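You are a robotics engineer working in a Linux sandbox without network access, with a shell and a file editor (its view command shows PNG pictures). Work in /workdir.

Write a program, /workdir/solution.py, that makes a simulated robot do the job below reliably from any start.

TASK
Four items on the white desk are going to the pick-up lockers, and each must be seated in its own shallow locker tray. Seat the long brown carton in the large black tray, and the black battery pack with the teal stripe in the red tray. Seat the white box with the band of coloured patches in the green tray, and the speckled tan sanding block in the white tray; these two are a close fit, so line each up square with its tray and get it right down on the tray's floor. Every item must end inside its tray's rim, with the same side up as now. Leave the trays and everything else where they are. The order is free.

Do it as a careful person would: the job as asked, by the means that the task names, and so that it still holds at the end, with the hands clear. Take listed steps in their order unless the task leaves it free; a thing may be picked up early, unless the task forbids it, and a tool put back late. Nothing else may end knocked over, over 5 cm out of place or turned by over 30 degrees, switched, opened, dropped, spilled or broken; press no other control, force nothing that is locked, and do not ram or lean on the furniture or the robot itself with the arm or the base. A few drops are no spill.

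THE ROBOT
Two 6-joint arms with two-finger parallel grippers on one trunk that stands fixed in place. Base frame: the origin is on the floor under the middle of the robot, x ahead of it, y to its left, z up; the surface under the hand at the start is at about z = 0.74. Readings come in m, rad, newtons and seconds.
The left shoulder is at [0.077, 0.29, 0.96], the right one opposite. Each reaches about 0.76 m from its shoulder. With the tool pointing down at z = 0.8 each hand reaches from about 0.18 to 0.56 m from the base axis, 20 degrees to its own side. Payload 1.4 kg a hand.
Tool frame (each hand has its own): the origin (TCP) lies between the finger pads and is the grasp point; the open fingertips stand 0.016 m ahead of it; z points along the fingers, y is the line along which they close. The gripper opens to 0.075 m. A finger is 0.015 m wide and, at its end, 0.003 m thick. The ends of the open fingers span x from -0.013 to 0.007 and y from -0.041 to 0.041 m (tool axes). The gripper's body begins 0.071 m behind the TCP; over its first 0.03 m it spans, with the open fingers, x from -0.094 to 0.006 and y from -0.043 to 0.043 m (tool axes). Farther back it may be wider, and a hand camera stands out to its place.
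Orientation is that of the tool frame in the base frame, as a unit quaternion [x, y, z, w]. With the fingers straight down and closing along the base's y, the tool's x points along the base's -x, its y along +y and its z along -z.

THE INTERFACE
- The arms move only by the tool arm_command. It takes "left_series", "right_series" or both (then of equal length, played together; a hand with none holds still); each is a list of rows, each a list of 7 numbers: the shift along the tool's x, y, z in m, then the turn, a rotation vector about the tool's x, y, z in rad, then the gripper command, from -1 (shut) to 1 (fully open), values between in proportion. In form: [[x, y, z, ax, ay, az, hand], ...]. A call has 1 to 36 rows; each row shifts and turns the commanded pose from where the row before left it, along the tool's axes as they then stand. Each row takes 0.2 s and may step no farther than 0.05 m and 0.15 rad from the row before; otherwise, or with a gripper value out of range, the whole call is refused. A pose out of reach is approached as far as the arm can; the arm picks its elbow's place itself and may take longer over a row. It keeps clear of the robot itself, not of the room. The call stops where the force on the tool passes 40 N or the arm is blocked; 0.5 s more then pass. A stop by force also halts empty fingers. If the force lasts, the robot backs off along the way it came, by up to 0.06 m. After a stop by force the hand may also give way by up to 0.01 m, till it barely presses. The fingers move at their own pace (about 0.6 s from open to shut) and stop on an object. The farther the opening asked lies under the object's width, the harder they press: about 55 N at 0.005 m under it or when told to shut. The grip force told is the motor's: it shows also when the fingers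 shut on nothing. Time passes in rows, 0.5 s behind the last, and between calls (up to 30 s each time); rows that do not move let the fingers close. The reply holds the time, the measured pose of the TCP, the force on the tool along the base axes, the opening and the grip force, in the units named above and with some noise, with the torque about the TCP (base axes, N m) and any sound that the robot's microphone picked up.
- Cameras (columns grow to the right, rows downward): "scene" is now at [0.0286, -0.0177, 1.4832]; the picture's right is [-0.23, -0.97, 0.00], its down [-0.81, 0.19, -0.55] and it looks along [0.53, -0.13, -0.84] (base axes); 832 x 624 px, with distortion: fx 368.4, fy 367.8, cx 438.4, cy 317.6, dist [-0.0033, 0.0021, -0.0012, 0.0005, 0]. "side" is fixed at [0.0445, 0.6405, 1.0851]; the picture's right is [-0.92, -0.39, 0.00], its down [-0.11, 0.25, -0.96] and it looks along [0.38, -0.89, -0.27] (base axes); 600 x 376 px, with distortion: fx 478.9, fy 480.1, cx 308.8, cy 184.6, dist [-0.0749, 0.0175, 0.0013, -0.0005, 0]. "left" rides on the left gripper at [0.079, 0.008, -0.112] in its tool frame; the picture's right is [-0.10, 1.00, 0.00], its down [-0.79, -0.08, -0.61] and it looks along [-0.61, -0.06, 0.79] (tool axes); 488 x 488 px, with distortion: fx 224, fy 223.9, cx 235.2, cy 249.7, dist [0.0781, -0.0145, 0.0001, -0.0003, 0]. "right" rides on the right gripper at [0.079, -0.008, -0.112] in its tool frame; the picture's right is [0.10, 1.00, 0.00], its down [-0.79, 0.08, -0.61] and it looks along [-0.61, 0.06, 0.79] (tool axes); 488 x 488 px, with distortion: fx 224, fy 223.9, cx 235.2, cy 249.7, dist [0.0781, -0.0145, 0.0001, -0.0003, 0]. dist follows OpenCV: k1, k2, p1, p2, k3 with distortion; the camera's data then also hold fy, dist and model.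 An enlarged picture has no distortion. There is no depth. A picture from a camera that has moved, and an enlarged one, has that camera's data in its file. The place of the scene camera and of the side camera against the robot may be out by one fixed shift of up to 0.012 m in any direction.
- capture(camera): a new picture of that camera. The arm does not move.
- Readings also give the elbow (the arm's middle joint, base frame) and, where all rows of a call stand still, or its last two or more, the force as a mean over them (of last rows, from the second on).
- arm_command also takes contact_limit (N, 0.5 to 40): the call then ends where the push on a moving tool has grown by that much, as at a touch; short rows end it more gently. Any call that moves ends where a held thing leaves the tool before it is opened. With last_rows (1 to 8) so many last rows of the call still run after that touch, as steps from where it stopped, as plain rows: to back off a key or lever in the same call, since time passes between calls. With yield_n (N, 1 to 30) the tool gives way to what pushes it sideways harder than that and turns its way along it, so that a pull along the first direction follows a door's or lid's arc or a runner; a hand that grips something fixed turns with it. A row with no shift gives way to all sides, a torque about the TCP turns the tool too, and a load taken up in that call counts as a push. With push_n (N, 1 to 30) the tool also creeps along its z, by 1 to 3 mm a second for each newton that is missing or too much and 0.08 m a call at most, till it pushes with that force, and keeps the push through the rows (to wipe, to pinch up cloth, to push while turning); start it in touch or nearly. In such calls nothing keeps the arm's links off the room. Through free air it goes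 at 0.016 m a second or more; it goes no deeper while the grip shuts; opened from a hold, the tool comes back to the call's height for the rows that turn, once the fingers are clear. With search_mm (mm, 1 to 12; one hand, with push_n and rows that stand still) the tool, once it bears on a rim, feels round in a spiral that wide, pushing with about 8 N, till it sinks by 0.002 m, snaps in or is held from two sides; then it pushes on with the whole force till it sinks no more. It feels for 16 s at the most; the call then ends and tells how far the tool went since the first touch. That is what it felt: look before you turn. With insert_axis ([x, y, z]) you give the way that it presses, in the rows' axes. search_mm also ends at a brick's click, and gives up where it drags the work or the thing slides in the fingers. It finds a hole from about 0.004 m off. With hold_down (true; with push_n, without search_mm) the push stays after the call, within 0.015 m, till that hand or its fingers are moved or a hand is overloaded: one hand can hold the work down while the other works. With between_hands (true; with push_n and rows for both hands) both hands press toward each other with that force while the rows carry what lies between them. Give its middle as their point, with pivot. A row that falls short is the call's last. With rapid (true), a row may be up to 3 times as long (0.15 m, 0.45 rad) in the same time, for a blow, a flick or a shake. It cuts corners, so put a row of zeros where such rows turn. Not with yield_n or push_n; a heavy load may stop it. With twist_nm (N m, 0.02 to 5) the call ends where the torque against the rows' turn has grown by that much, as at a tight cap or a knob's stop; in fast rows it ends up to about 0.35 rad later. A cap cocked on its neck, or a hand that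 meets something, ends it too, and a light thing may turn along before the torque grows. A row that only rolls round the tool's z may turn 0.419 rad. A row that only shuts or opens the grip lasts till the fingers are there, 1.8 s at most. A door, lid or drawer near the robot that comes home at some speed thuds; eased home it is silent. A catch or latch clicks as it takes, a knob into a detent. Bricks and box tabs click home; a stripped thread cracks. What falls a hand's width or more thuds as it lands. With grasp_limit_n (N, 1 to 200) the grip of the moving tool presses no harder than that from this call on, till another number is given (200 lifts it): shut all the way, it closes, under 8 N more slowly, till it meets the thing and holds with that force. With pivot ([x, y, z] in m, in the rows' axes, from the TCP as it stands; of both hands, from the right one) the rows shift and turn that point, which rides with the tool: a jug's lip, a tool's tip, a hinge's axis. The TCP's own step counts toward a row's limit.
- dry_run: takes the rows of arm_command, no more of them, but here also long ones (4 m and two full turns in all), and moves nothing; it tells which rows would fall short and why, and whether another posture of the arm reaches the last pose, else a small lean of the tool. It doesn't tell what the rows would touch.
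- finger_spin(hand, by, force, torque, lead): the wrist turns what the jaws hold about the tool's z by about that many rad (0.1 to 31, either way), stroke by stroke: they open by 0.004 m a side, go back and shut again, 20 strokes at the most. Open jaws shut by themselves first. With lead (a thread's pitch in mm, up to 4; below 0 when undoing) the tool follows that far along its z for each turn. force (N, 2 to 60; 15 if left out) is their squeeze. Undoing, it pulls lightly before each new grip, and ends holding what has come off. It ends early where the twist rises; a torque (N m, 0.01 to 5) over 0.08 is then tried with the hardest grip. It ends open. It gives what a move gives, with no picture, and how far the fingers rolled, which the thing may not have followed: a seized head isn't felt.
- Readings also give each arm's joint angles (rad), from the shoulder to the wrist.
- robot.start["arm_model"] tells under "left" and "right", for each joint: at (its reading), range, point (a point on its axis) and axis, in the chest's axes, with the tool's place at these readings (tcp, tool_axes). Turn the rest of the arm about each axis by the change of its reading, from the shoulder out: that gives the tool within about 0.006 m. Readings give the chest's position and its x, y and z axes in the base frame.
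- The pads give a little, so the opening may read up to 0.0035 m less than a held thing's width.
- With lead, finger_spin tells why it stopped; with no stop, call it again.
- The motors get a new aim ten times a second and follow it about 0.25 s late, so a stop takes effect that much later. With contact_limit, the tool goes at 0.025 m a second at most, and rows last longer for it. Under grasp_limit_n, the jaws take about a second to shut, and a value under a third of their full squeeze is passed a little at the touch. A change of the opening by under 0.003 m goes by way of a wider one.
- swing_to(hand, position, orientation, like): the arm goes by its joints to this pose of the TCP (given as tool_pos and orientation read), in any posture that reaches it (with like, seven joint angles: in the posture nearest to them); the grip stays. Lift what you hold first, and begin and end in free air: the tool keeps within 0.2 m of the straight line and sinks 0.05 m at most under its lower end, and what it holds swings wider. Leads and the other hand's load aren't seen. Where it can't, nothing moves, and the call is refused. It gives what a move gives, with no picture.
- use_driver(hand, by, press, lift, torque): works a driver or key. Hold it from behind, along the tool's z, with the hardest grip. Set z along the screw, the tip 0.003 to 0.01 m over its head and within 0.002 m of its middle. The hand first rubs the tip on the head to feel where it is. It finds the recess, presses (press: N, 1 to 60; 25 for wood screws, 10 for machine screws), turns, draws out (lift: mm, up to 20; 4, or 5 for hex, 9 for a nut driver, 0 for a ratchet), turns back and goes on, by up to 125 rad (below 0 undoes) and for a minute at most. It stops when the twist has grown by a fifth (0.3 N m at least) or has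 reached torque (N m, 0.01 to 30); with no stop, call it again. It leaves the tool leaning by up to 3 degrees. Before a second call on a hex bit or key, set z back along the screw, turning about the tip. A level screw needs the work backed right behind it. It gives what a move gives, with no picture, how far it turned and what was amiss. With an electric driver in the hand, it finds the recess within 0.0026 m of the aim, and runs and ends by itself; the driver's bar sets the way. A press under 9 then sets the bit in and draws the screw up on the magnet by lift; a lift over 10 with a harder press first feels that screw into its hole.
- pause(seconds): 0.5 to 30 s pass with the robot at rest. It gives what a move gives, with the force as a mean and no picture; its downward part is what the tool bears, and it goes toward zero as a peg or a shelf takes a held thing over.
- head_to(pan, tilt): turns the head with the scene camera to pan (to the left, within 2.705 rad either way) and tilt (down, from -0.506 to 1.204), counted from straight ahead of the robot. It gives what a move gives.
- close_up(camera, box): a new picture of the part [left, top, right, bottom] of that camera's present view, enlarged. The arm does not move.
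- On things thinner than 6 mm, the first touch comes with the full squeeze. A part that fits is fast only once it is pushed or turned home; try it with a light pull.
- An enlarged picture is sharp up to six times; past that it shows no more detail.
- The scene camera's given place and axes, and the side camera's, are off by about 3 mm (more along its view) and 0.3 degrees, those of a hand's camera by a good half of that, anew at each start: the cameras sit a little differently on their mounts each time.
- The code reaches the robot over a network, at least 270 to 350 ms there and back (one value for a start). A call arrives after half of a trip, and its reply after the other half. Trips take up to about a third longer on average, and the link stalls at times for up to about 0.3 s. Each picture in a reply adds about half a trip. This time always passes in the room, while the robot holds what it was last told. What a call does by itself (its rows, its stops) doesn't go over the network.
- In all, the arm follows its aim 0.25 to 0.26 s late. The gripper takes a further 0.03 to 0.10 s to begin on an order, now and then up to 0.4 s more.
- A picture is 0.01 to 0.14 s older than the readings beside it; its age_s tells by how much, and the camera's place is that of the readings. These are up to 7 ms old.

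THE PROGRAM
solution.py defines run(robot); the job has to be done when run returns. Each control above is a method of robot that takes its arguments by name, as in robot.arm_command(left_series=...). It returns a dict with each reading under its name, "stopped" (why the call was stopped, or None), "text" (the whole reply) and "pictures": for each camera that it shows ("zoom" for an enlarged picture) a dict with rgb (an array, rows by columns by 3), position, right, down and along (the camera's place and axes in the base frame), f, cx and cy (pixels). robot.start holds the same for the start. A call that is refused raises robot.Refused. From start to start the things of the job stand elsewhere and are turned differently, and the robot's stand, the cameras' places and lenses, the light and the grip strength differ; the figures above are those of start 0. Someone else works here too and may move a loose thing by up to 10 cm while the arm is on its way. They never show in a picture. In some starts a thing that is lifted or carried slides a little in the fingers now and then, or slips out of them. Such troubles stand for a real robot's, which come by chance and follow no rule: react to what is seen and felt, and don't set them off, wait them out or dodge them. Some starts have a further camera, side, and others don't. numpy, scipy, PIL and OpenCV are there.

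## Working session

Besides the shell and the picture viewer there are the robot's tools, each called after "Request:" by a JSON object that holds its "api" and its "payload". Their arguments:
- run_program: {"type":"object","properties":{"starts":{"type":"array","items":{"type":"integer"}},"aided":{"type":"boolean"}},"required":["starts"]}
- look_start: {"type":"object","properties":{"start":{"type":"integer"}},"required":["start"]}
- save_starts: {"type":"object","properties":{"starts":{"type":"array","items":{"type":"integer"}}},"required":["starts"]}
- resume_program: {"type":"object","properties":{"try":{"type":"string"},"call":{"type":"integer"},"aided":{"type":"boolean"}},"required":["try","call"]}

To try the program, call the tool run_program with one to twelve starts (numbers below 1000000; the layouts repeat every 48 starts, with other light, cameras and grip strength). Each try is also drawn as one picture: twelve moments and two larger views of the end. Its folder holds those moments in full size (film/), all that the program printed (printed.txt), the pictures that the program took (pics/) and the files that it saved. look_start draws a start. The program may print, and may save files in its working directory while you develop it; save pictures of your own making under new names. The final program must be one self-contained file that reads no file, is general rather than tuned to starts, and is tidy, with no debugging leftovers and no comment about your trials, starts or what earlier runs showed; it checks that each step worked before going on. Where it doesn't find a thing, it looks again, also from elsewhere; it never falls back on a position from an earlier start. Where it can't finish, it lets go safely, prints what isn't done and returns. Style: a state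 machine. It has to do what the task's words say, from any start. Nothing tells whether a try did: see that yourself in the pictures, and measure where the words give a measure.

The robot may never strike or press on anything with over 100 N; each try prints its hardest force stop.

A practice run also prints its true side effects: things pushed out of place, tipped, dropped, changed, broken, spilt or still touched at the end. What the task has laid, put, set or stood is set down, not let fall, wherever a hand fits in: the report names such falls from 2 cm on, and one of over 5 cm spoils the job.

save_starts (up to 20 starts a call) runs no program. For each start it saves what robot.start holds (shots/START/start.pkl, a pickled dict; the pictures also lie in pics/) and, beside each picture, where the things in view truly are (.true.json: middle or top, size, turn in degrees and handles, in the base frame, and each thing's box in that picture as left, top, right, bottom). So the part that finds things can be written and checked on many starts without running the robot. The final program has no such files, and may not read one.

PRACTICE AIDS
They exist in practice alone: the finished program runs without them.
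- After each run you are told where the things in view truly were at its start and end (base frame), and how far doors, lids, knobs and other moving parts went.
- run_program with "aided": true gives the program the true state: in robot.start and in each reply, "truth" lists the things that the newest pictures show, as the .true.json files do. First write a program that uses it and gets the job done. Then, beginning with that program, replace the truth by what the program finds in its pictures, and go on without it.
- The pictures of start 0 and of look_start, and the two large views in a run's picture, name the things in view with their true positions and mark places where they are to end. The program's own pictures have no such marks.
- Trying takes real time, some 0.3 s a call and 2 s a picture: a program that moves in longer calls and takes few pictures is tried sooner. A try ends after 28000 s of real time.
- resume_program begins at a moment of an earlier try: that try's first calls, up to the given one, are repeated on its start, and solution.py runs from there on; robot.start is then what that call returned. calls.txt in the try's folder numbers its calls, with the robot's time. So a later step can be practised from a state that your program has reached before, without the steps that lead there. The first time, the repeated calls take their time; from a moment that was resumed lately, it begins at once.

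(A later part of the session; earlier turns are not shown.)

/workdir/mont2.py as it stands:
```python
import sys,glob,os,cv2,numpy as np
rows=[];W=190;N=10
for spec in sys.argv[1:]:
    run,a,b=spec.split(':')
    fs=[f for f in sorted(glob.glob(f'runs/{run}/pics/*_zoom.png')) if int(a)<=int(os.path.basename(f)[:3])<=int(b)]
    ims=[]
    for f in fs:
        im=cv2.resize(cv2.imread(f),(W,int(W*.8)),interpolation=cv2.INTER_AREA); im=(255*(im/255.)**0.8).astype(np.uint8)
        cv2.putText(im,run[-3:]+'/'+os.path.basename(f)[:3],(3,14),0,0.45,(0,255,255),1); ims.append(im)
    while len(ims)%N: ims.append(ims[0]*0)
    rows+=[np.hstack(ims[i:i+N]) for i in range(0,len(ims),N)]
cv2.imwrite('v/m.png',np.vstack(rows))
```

View /workdir/v/m1.png

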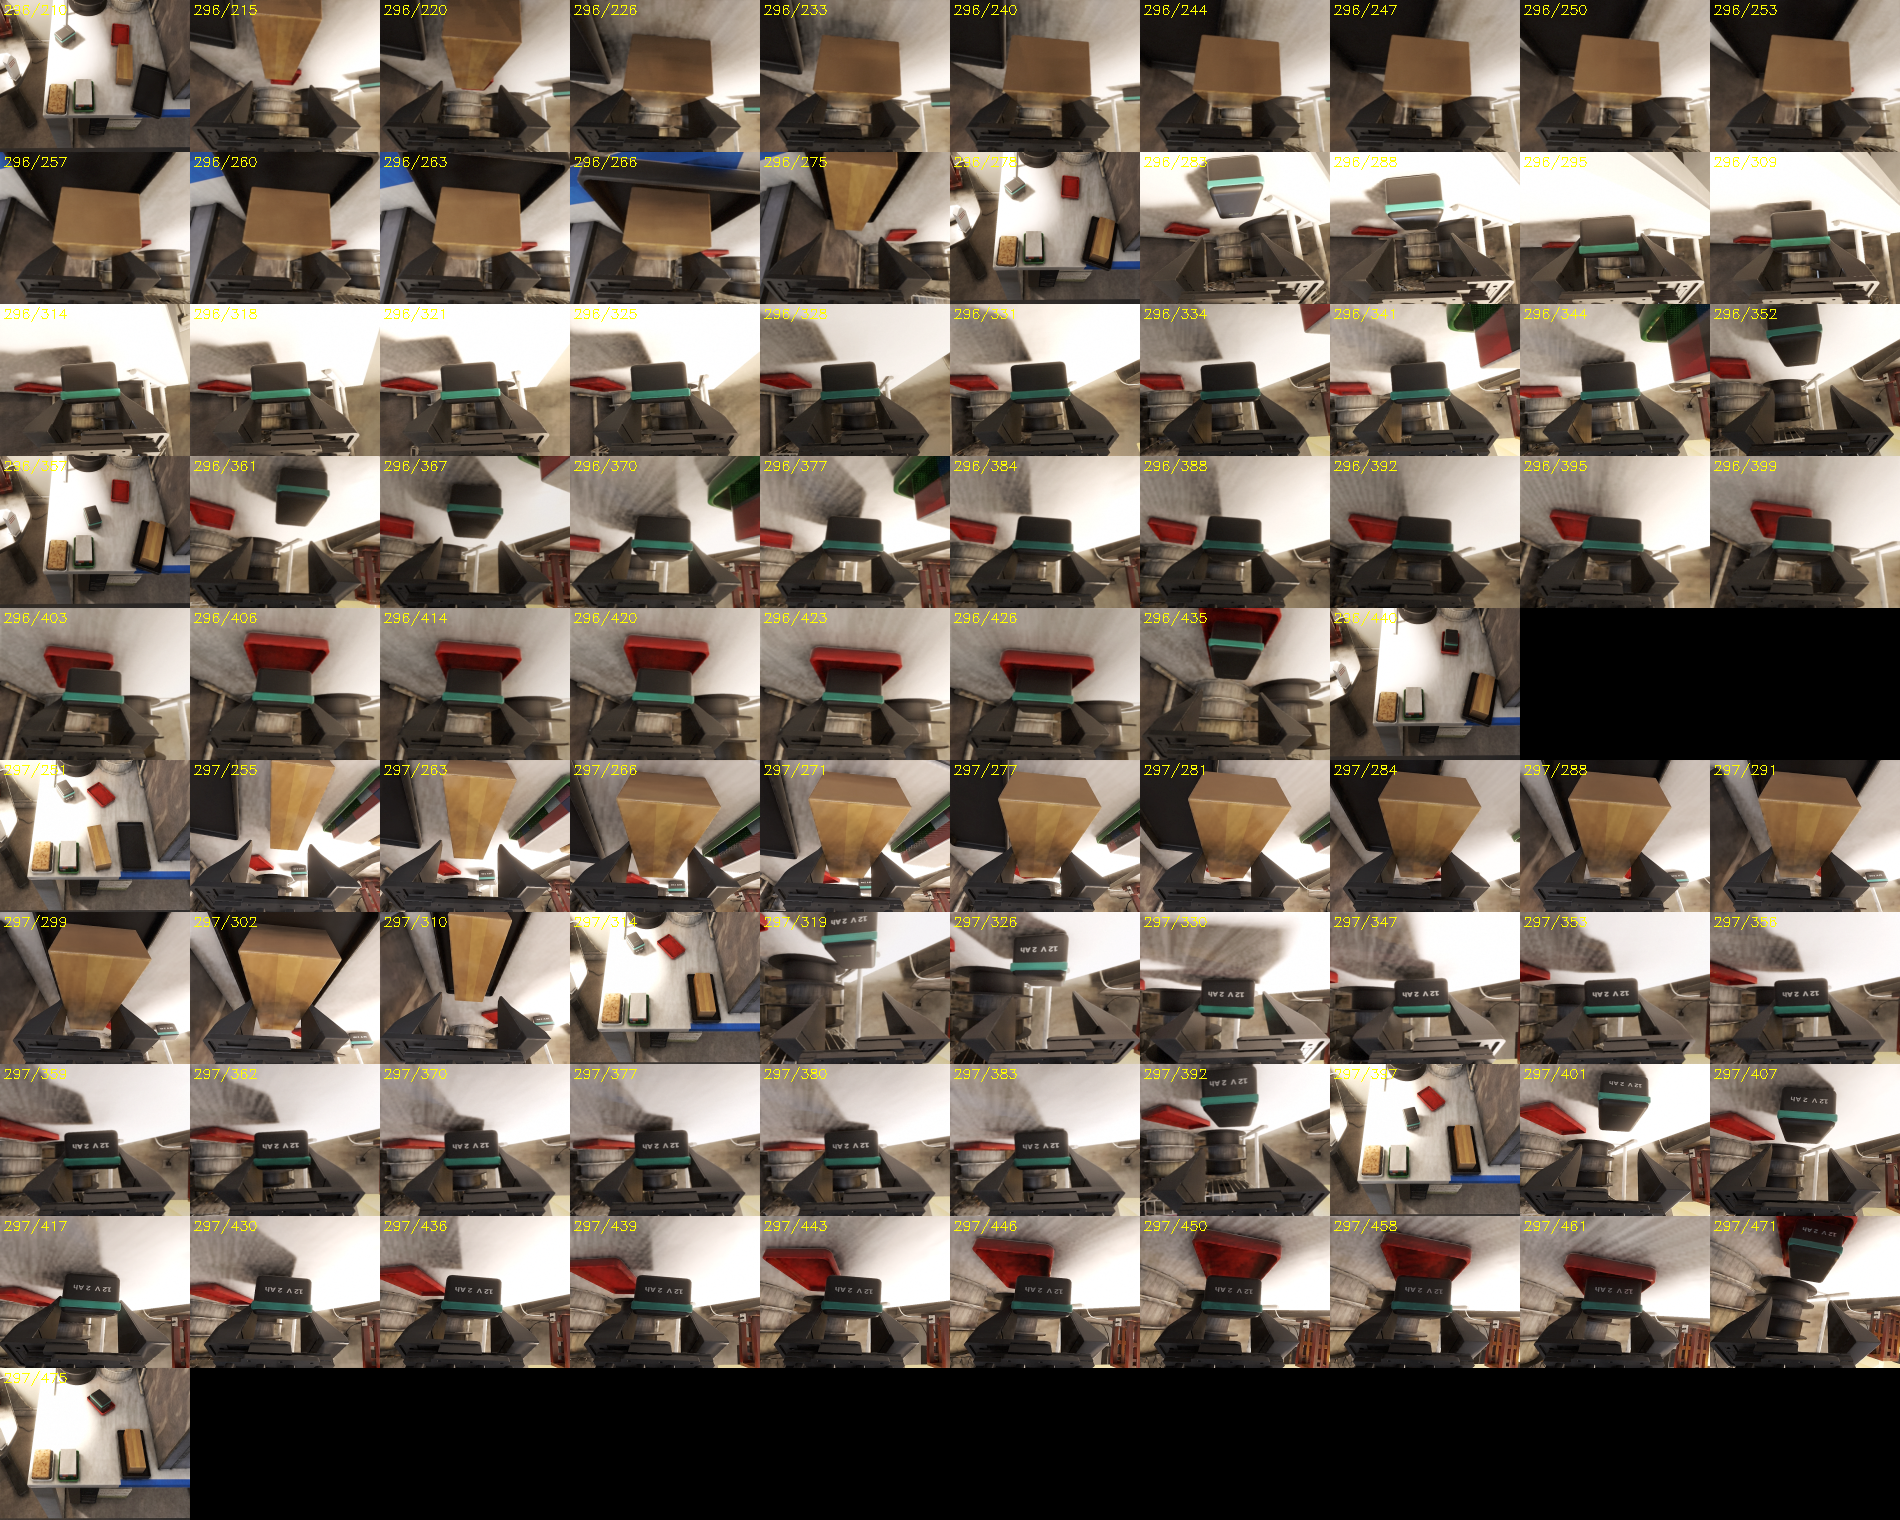

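View /workdir/v/m2.png

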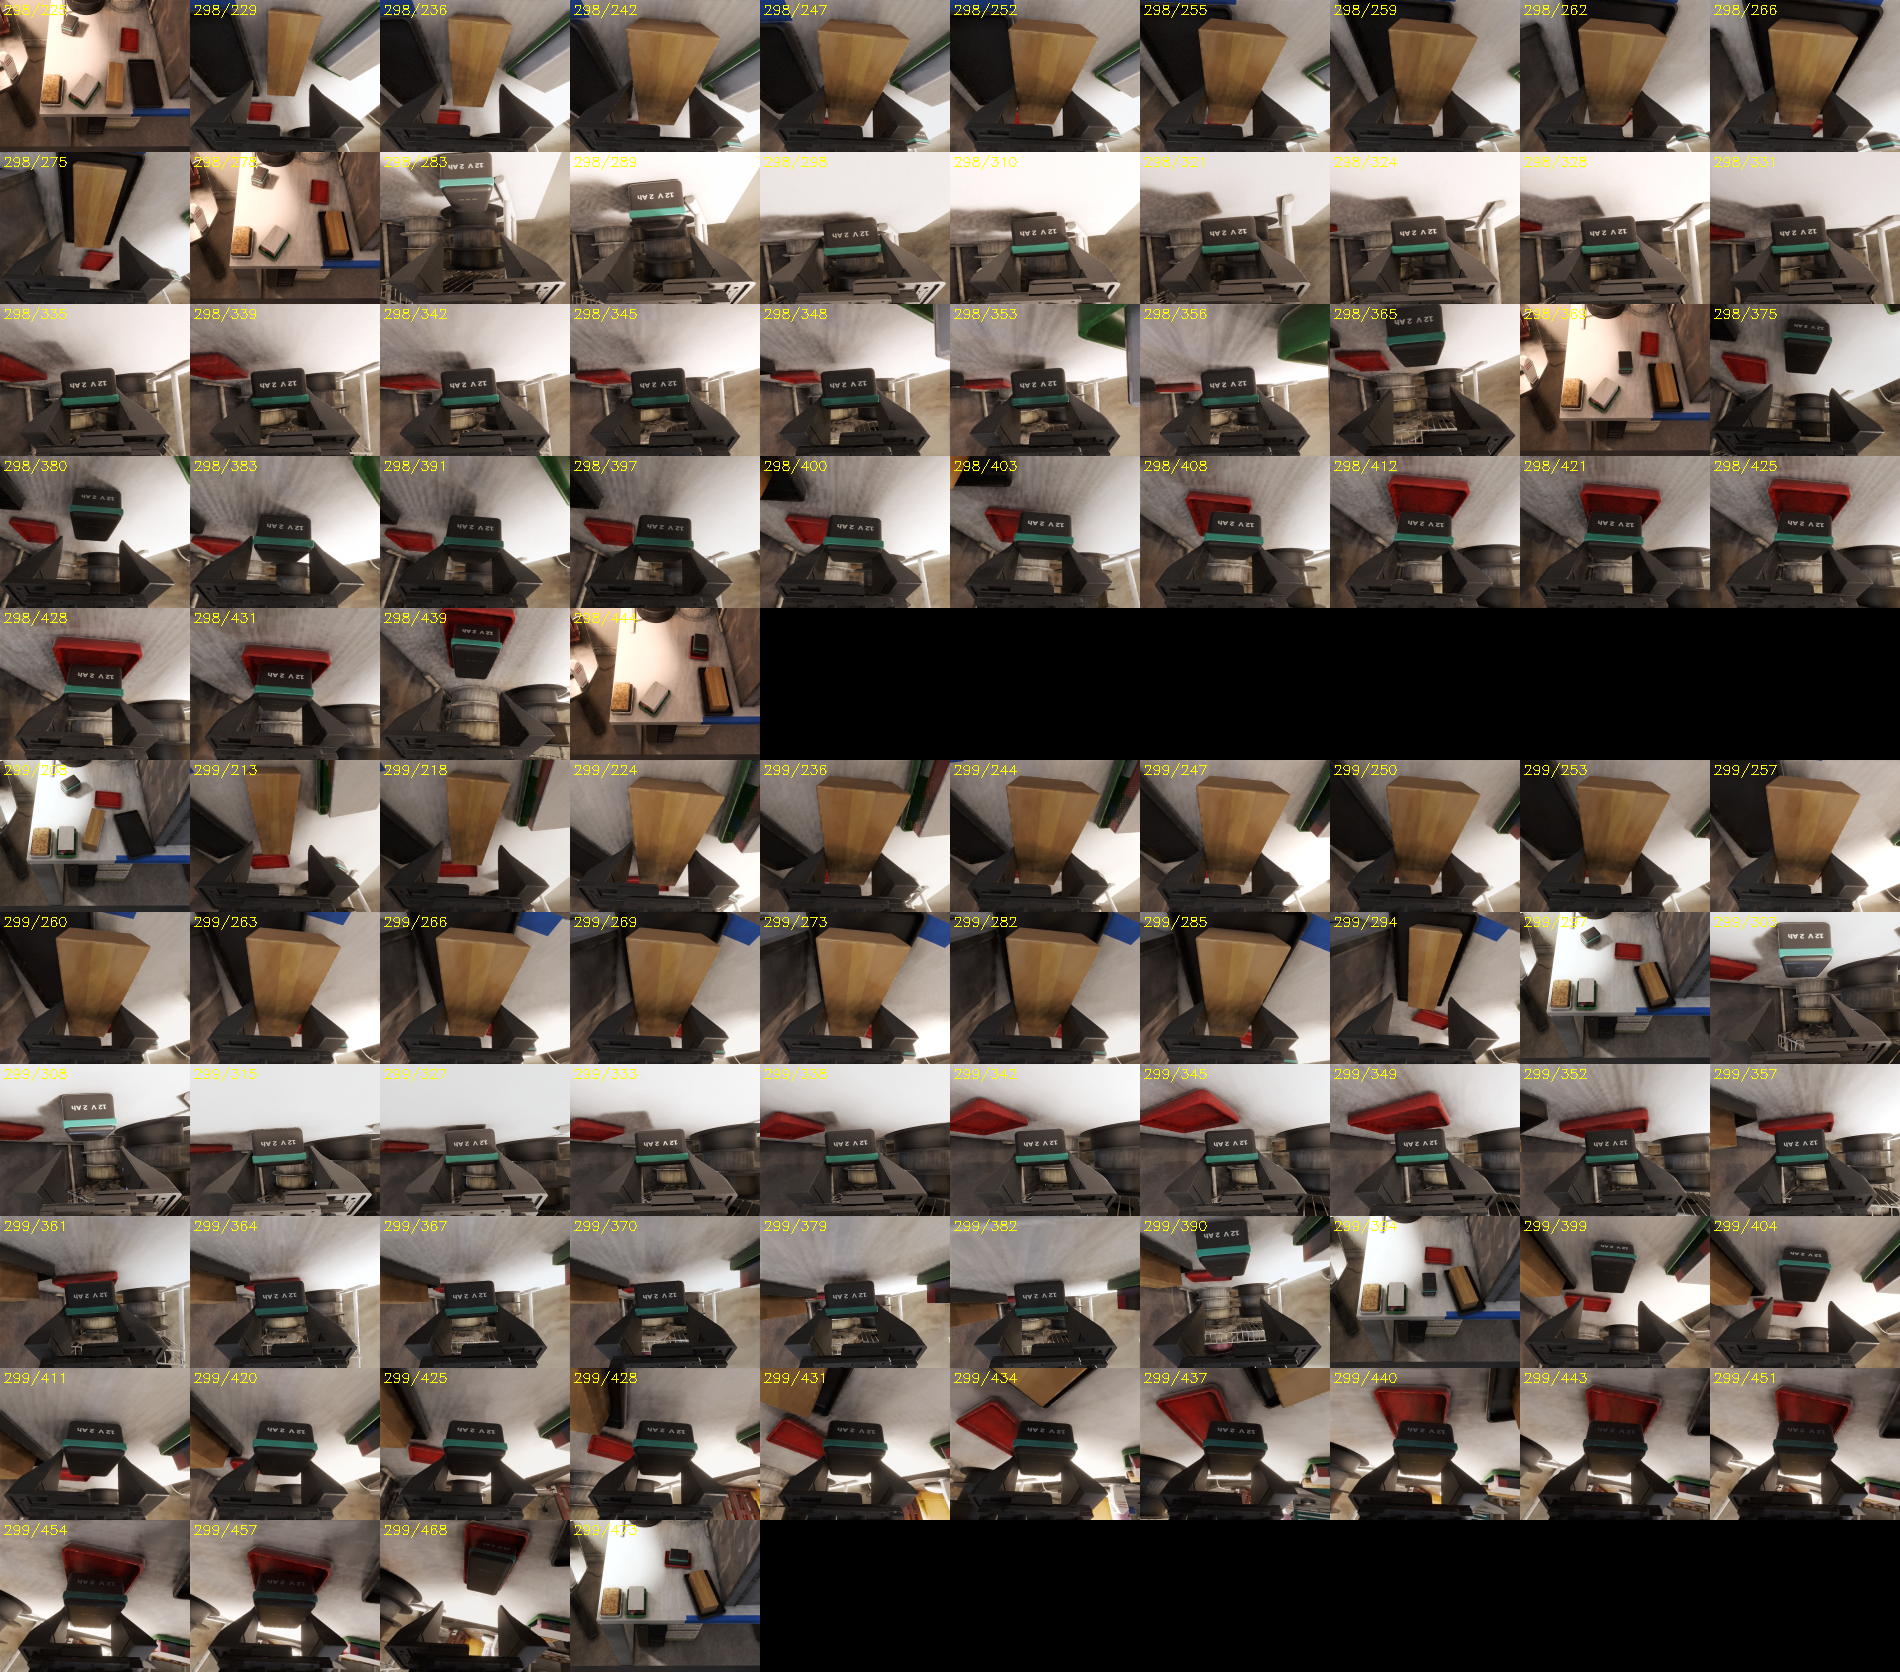

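```bash
cd /workdir && python mont2.py 035_start290:19:380 035_start295:19:411 && cp v/m.png v/m1.png && python mont2.py 035_start292:19:72 035_start293:198:213 035_start296:196:210 035_start297:18:44 035_start297:236:251 035_start298:18:40 035_start299:93:117 && cp v/m.png v/m2.png
```

```text
(no output)
```

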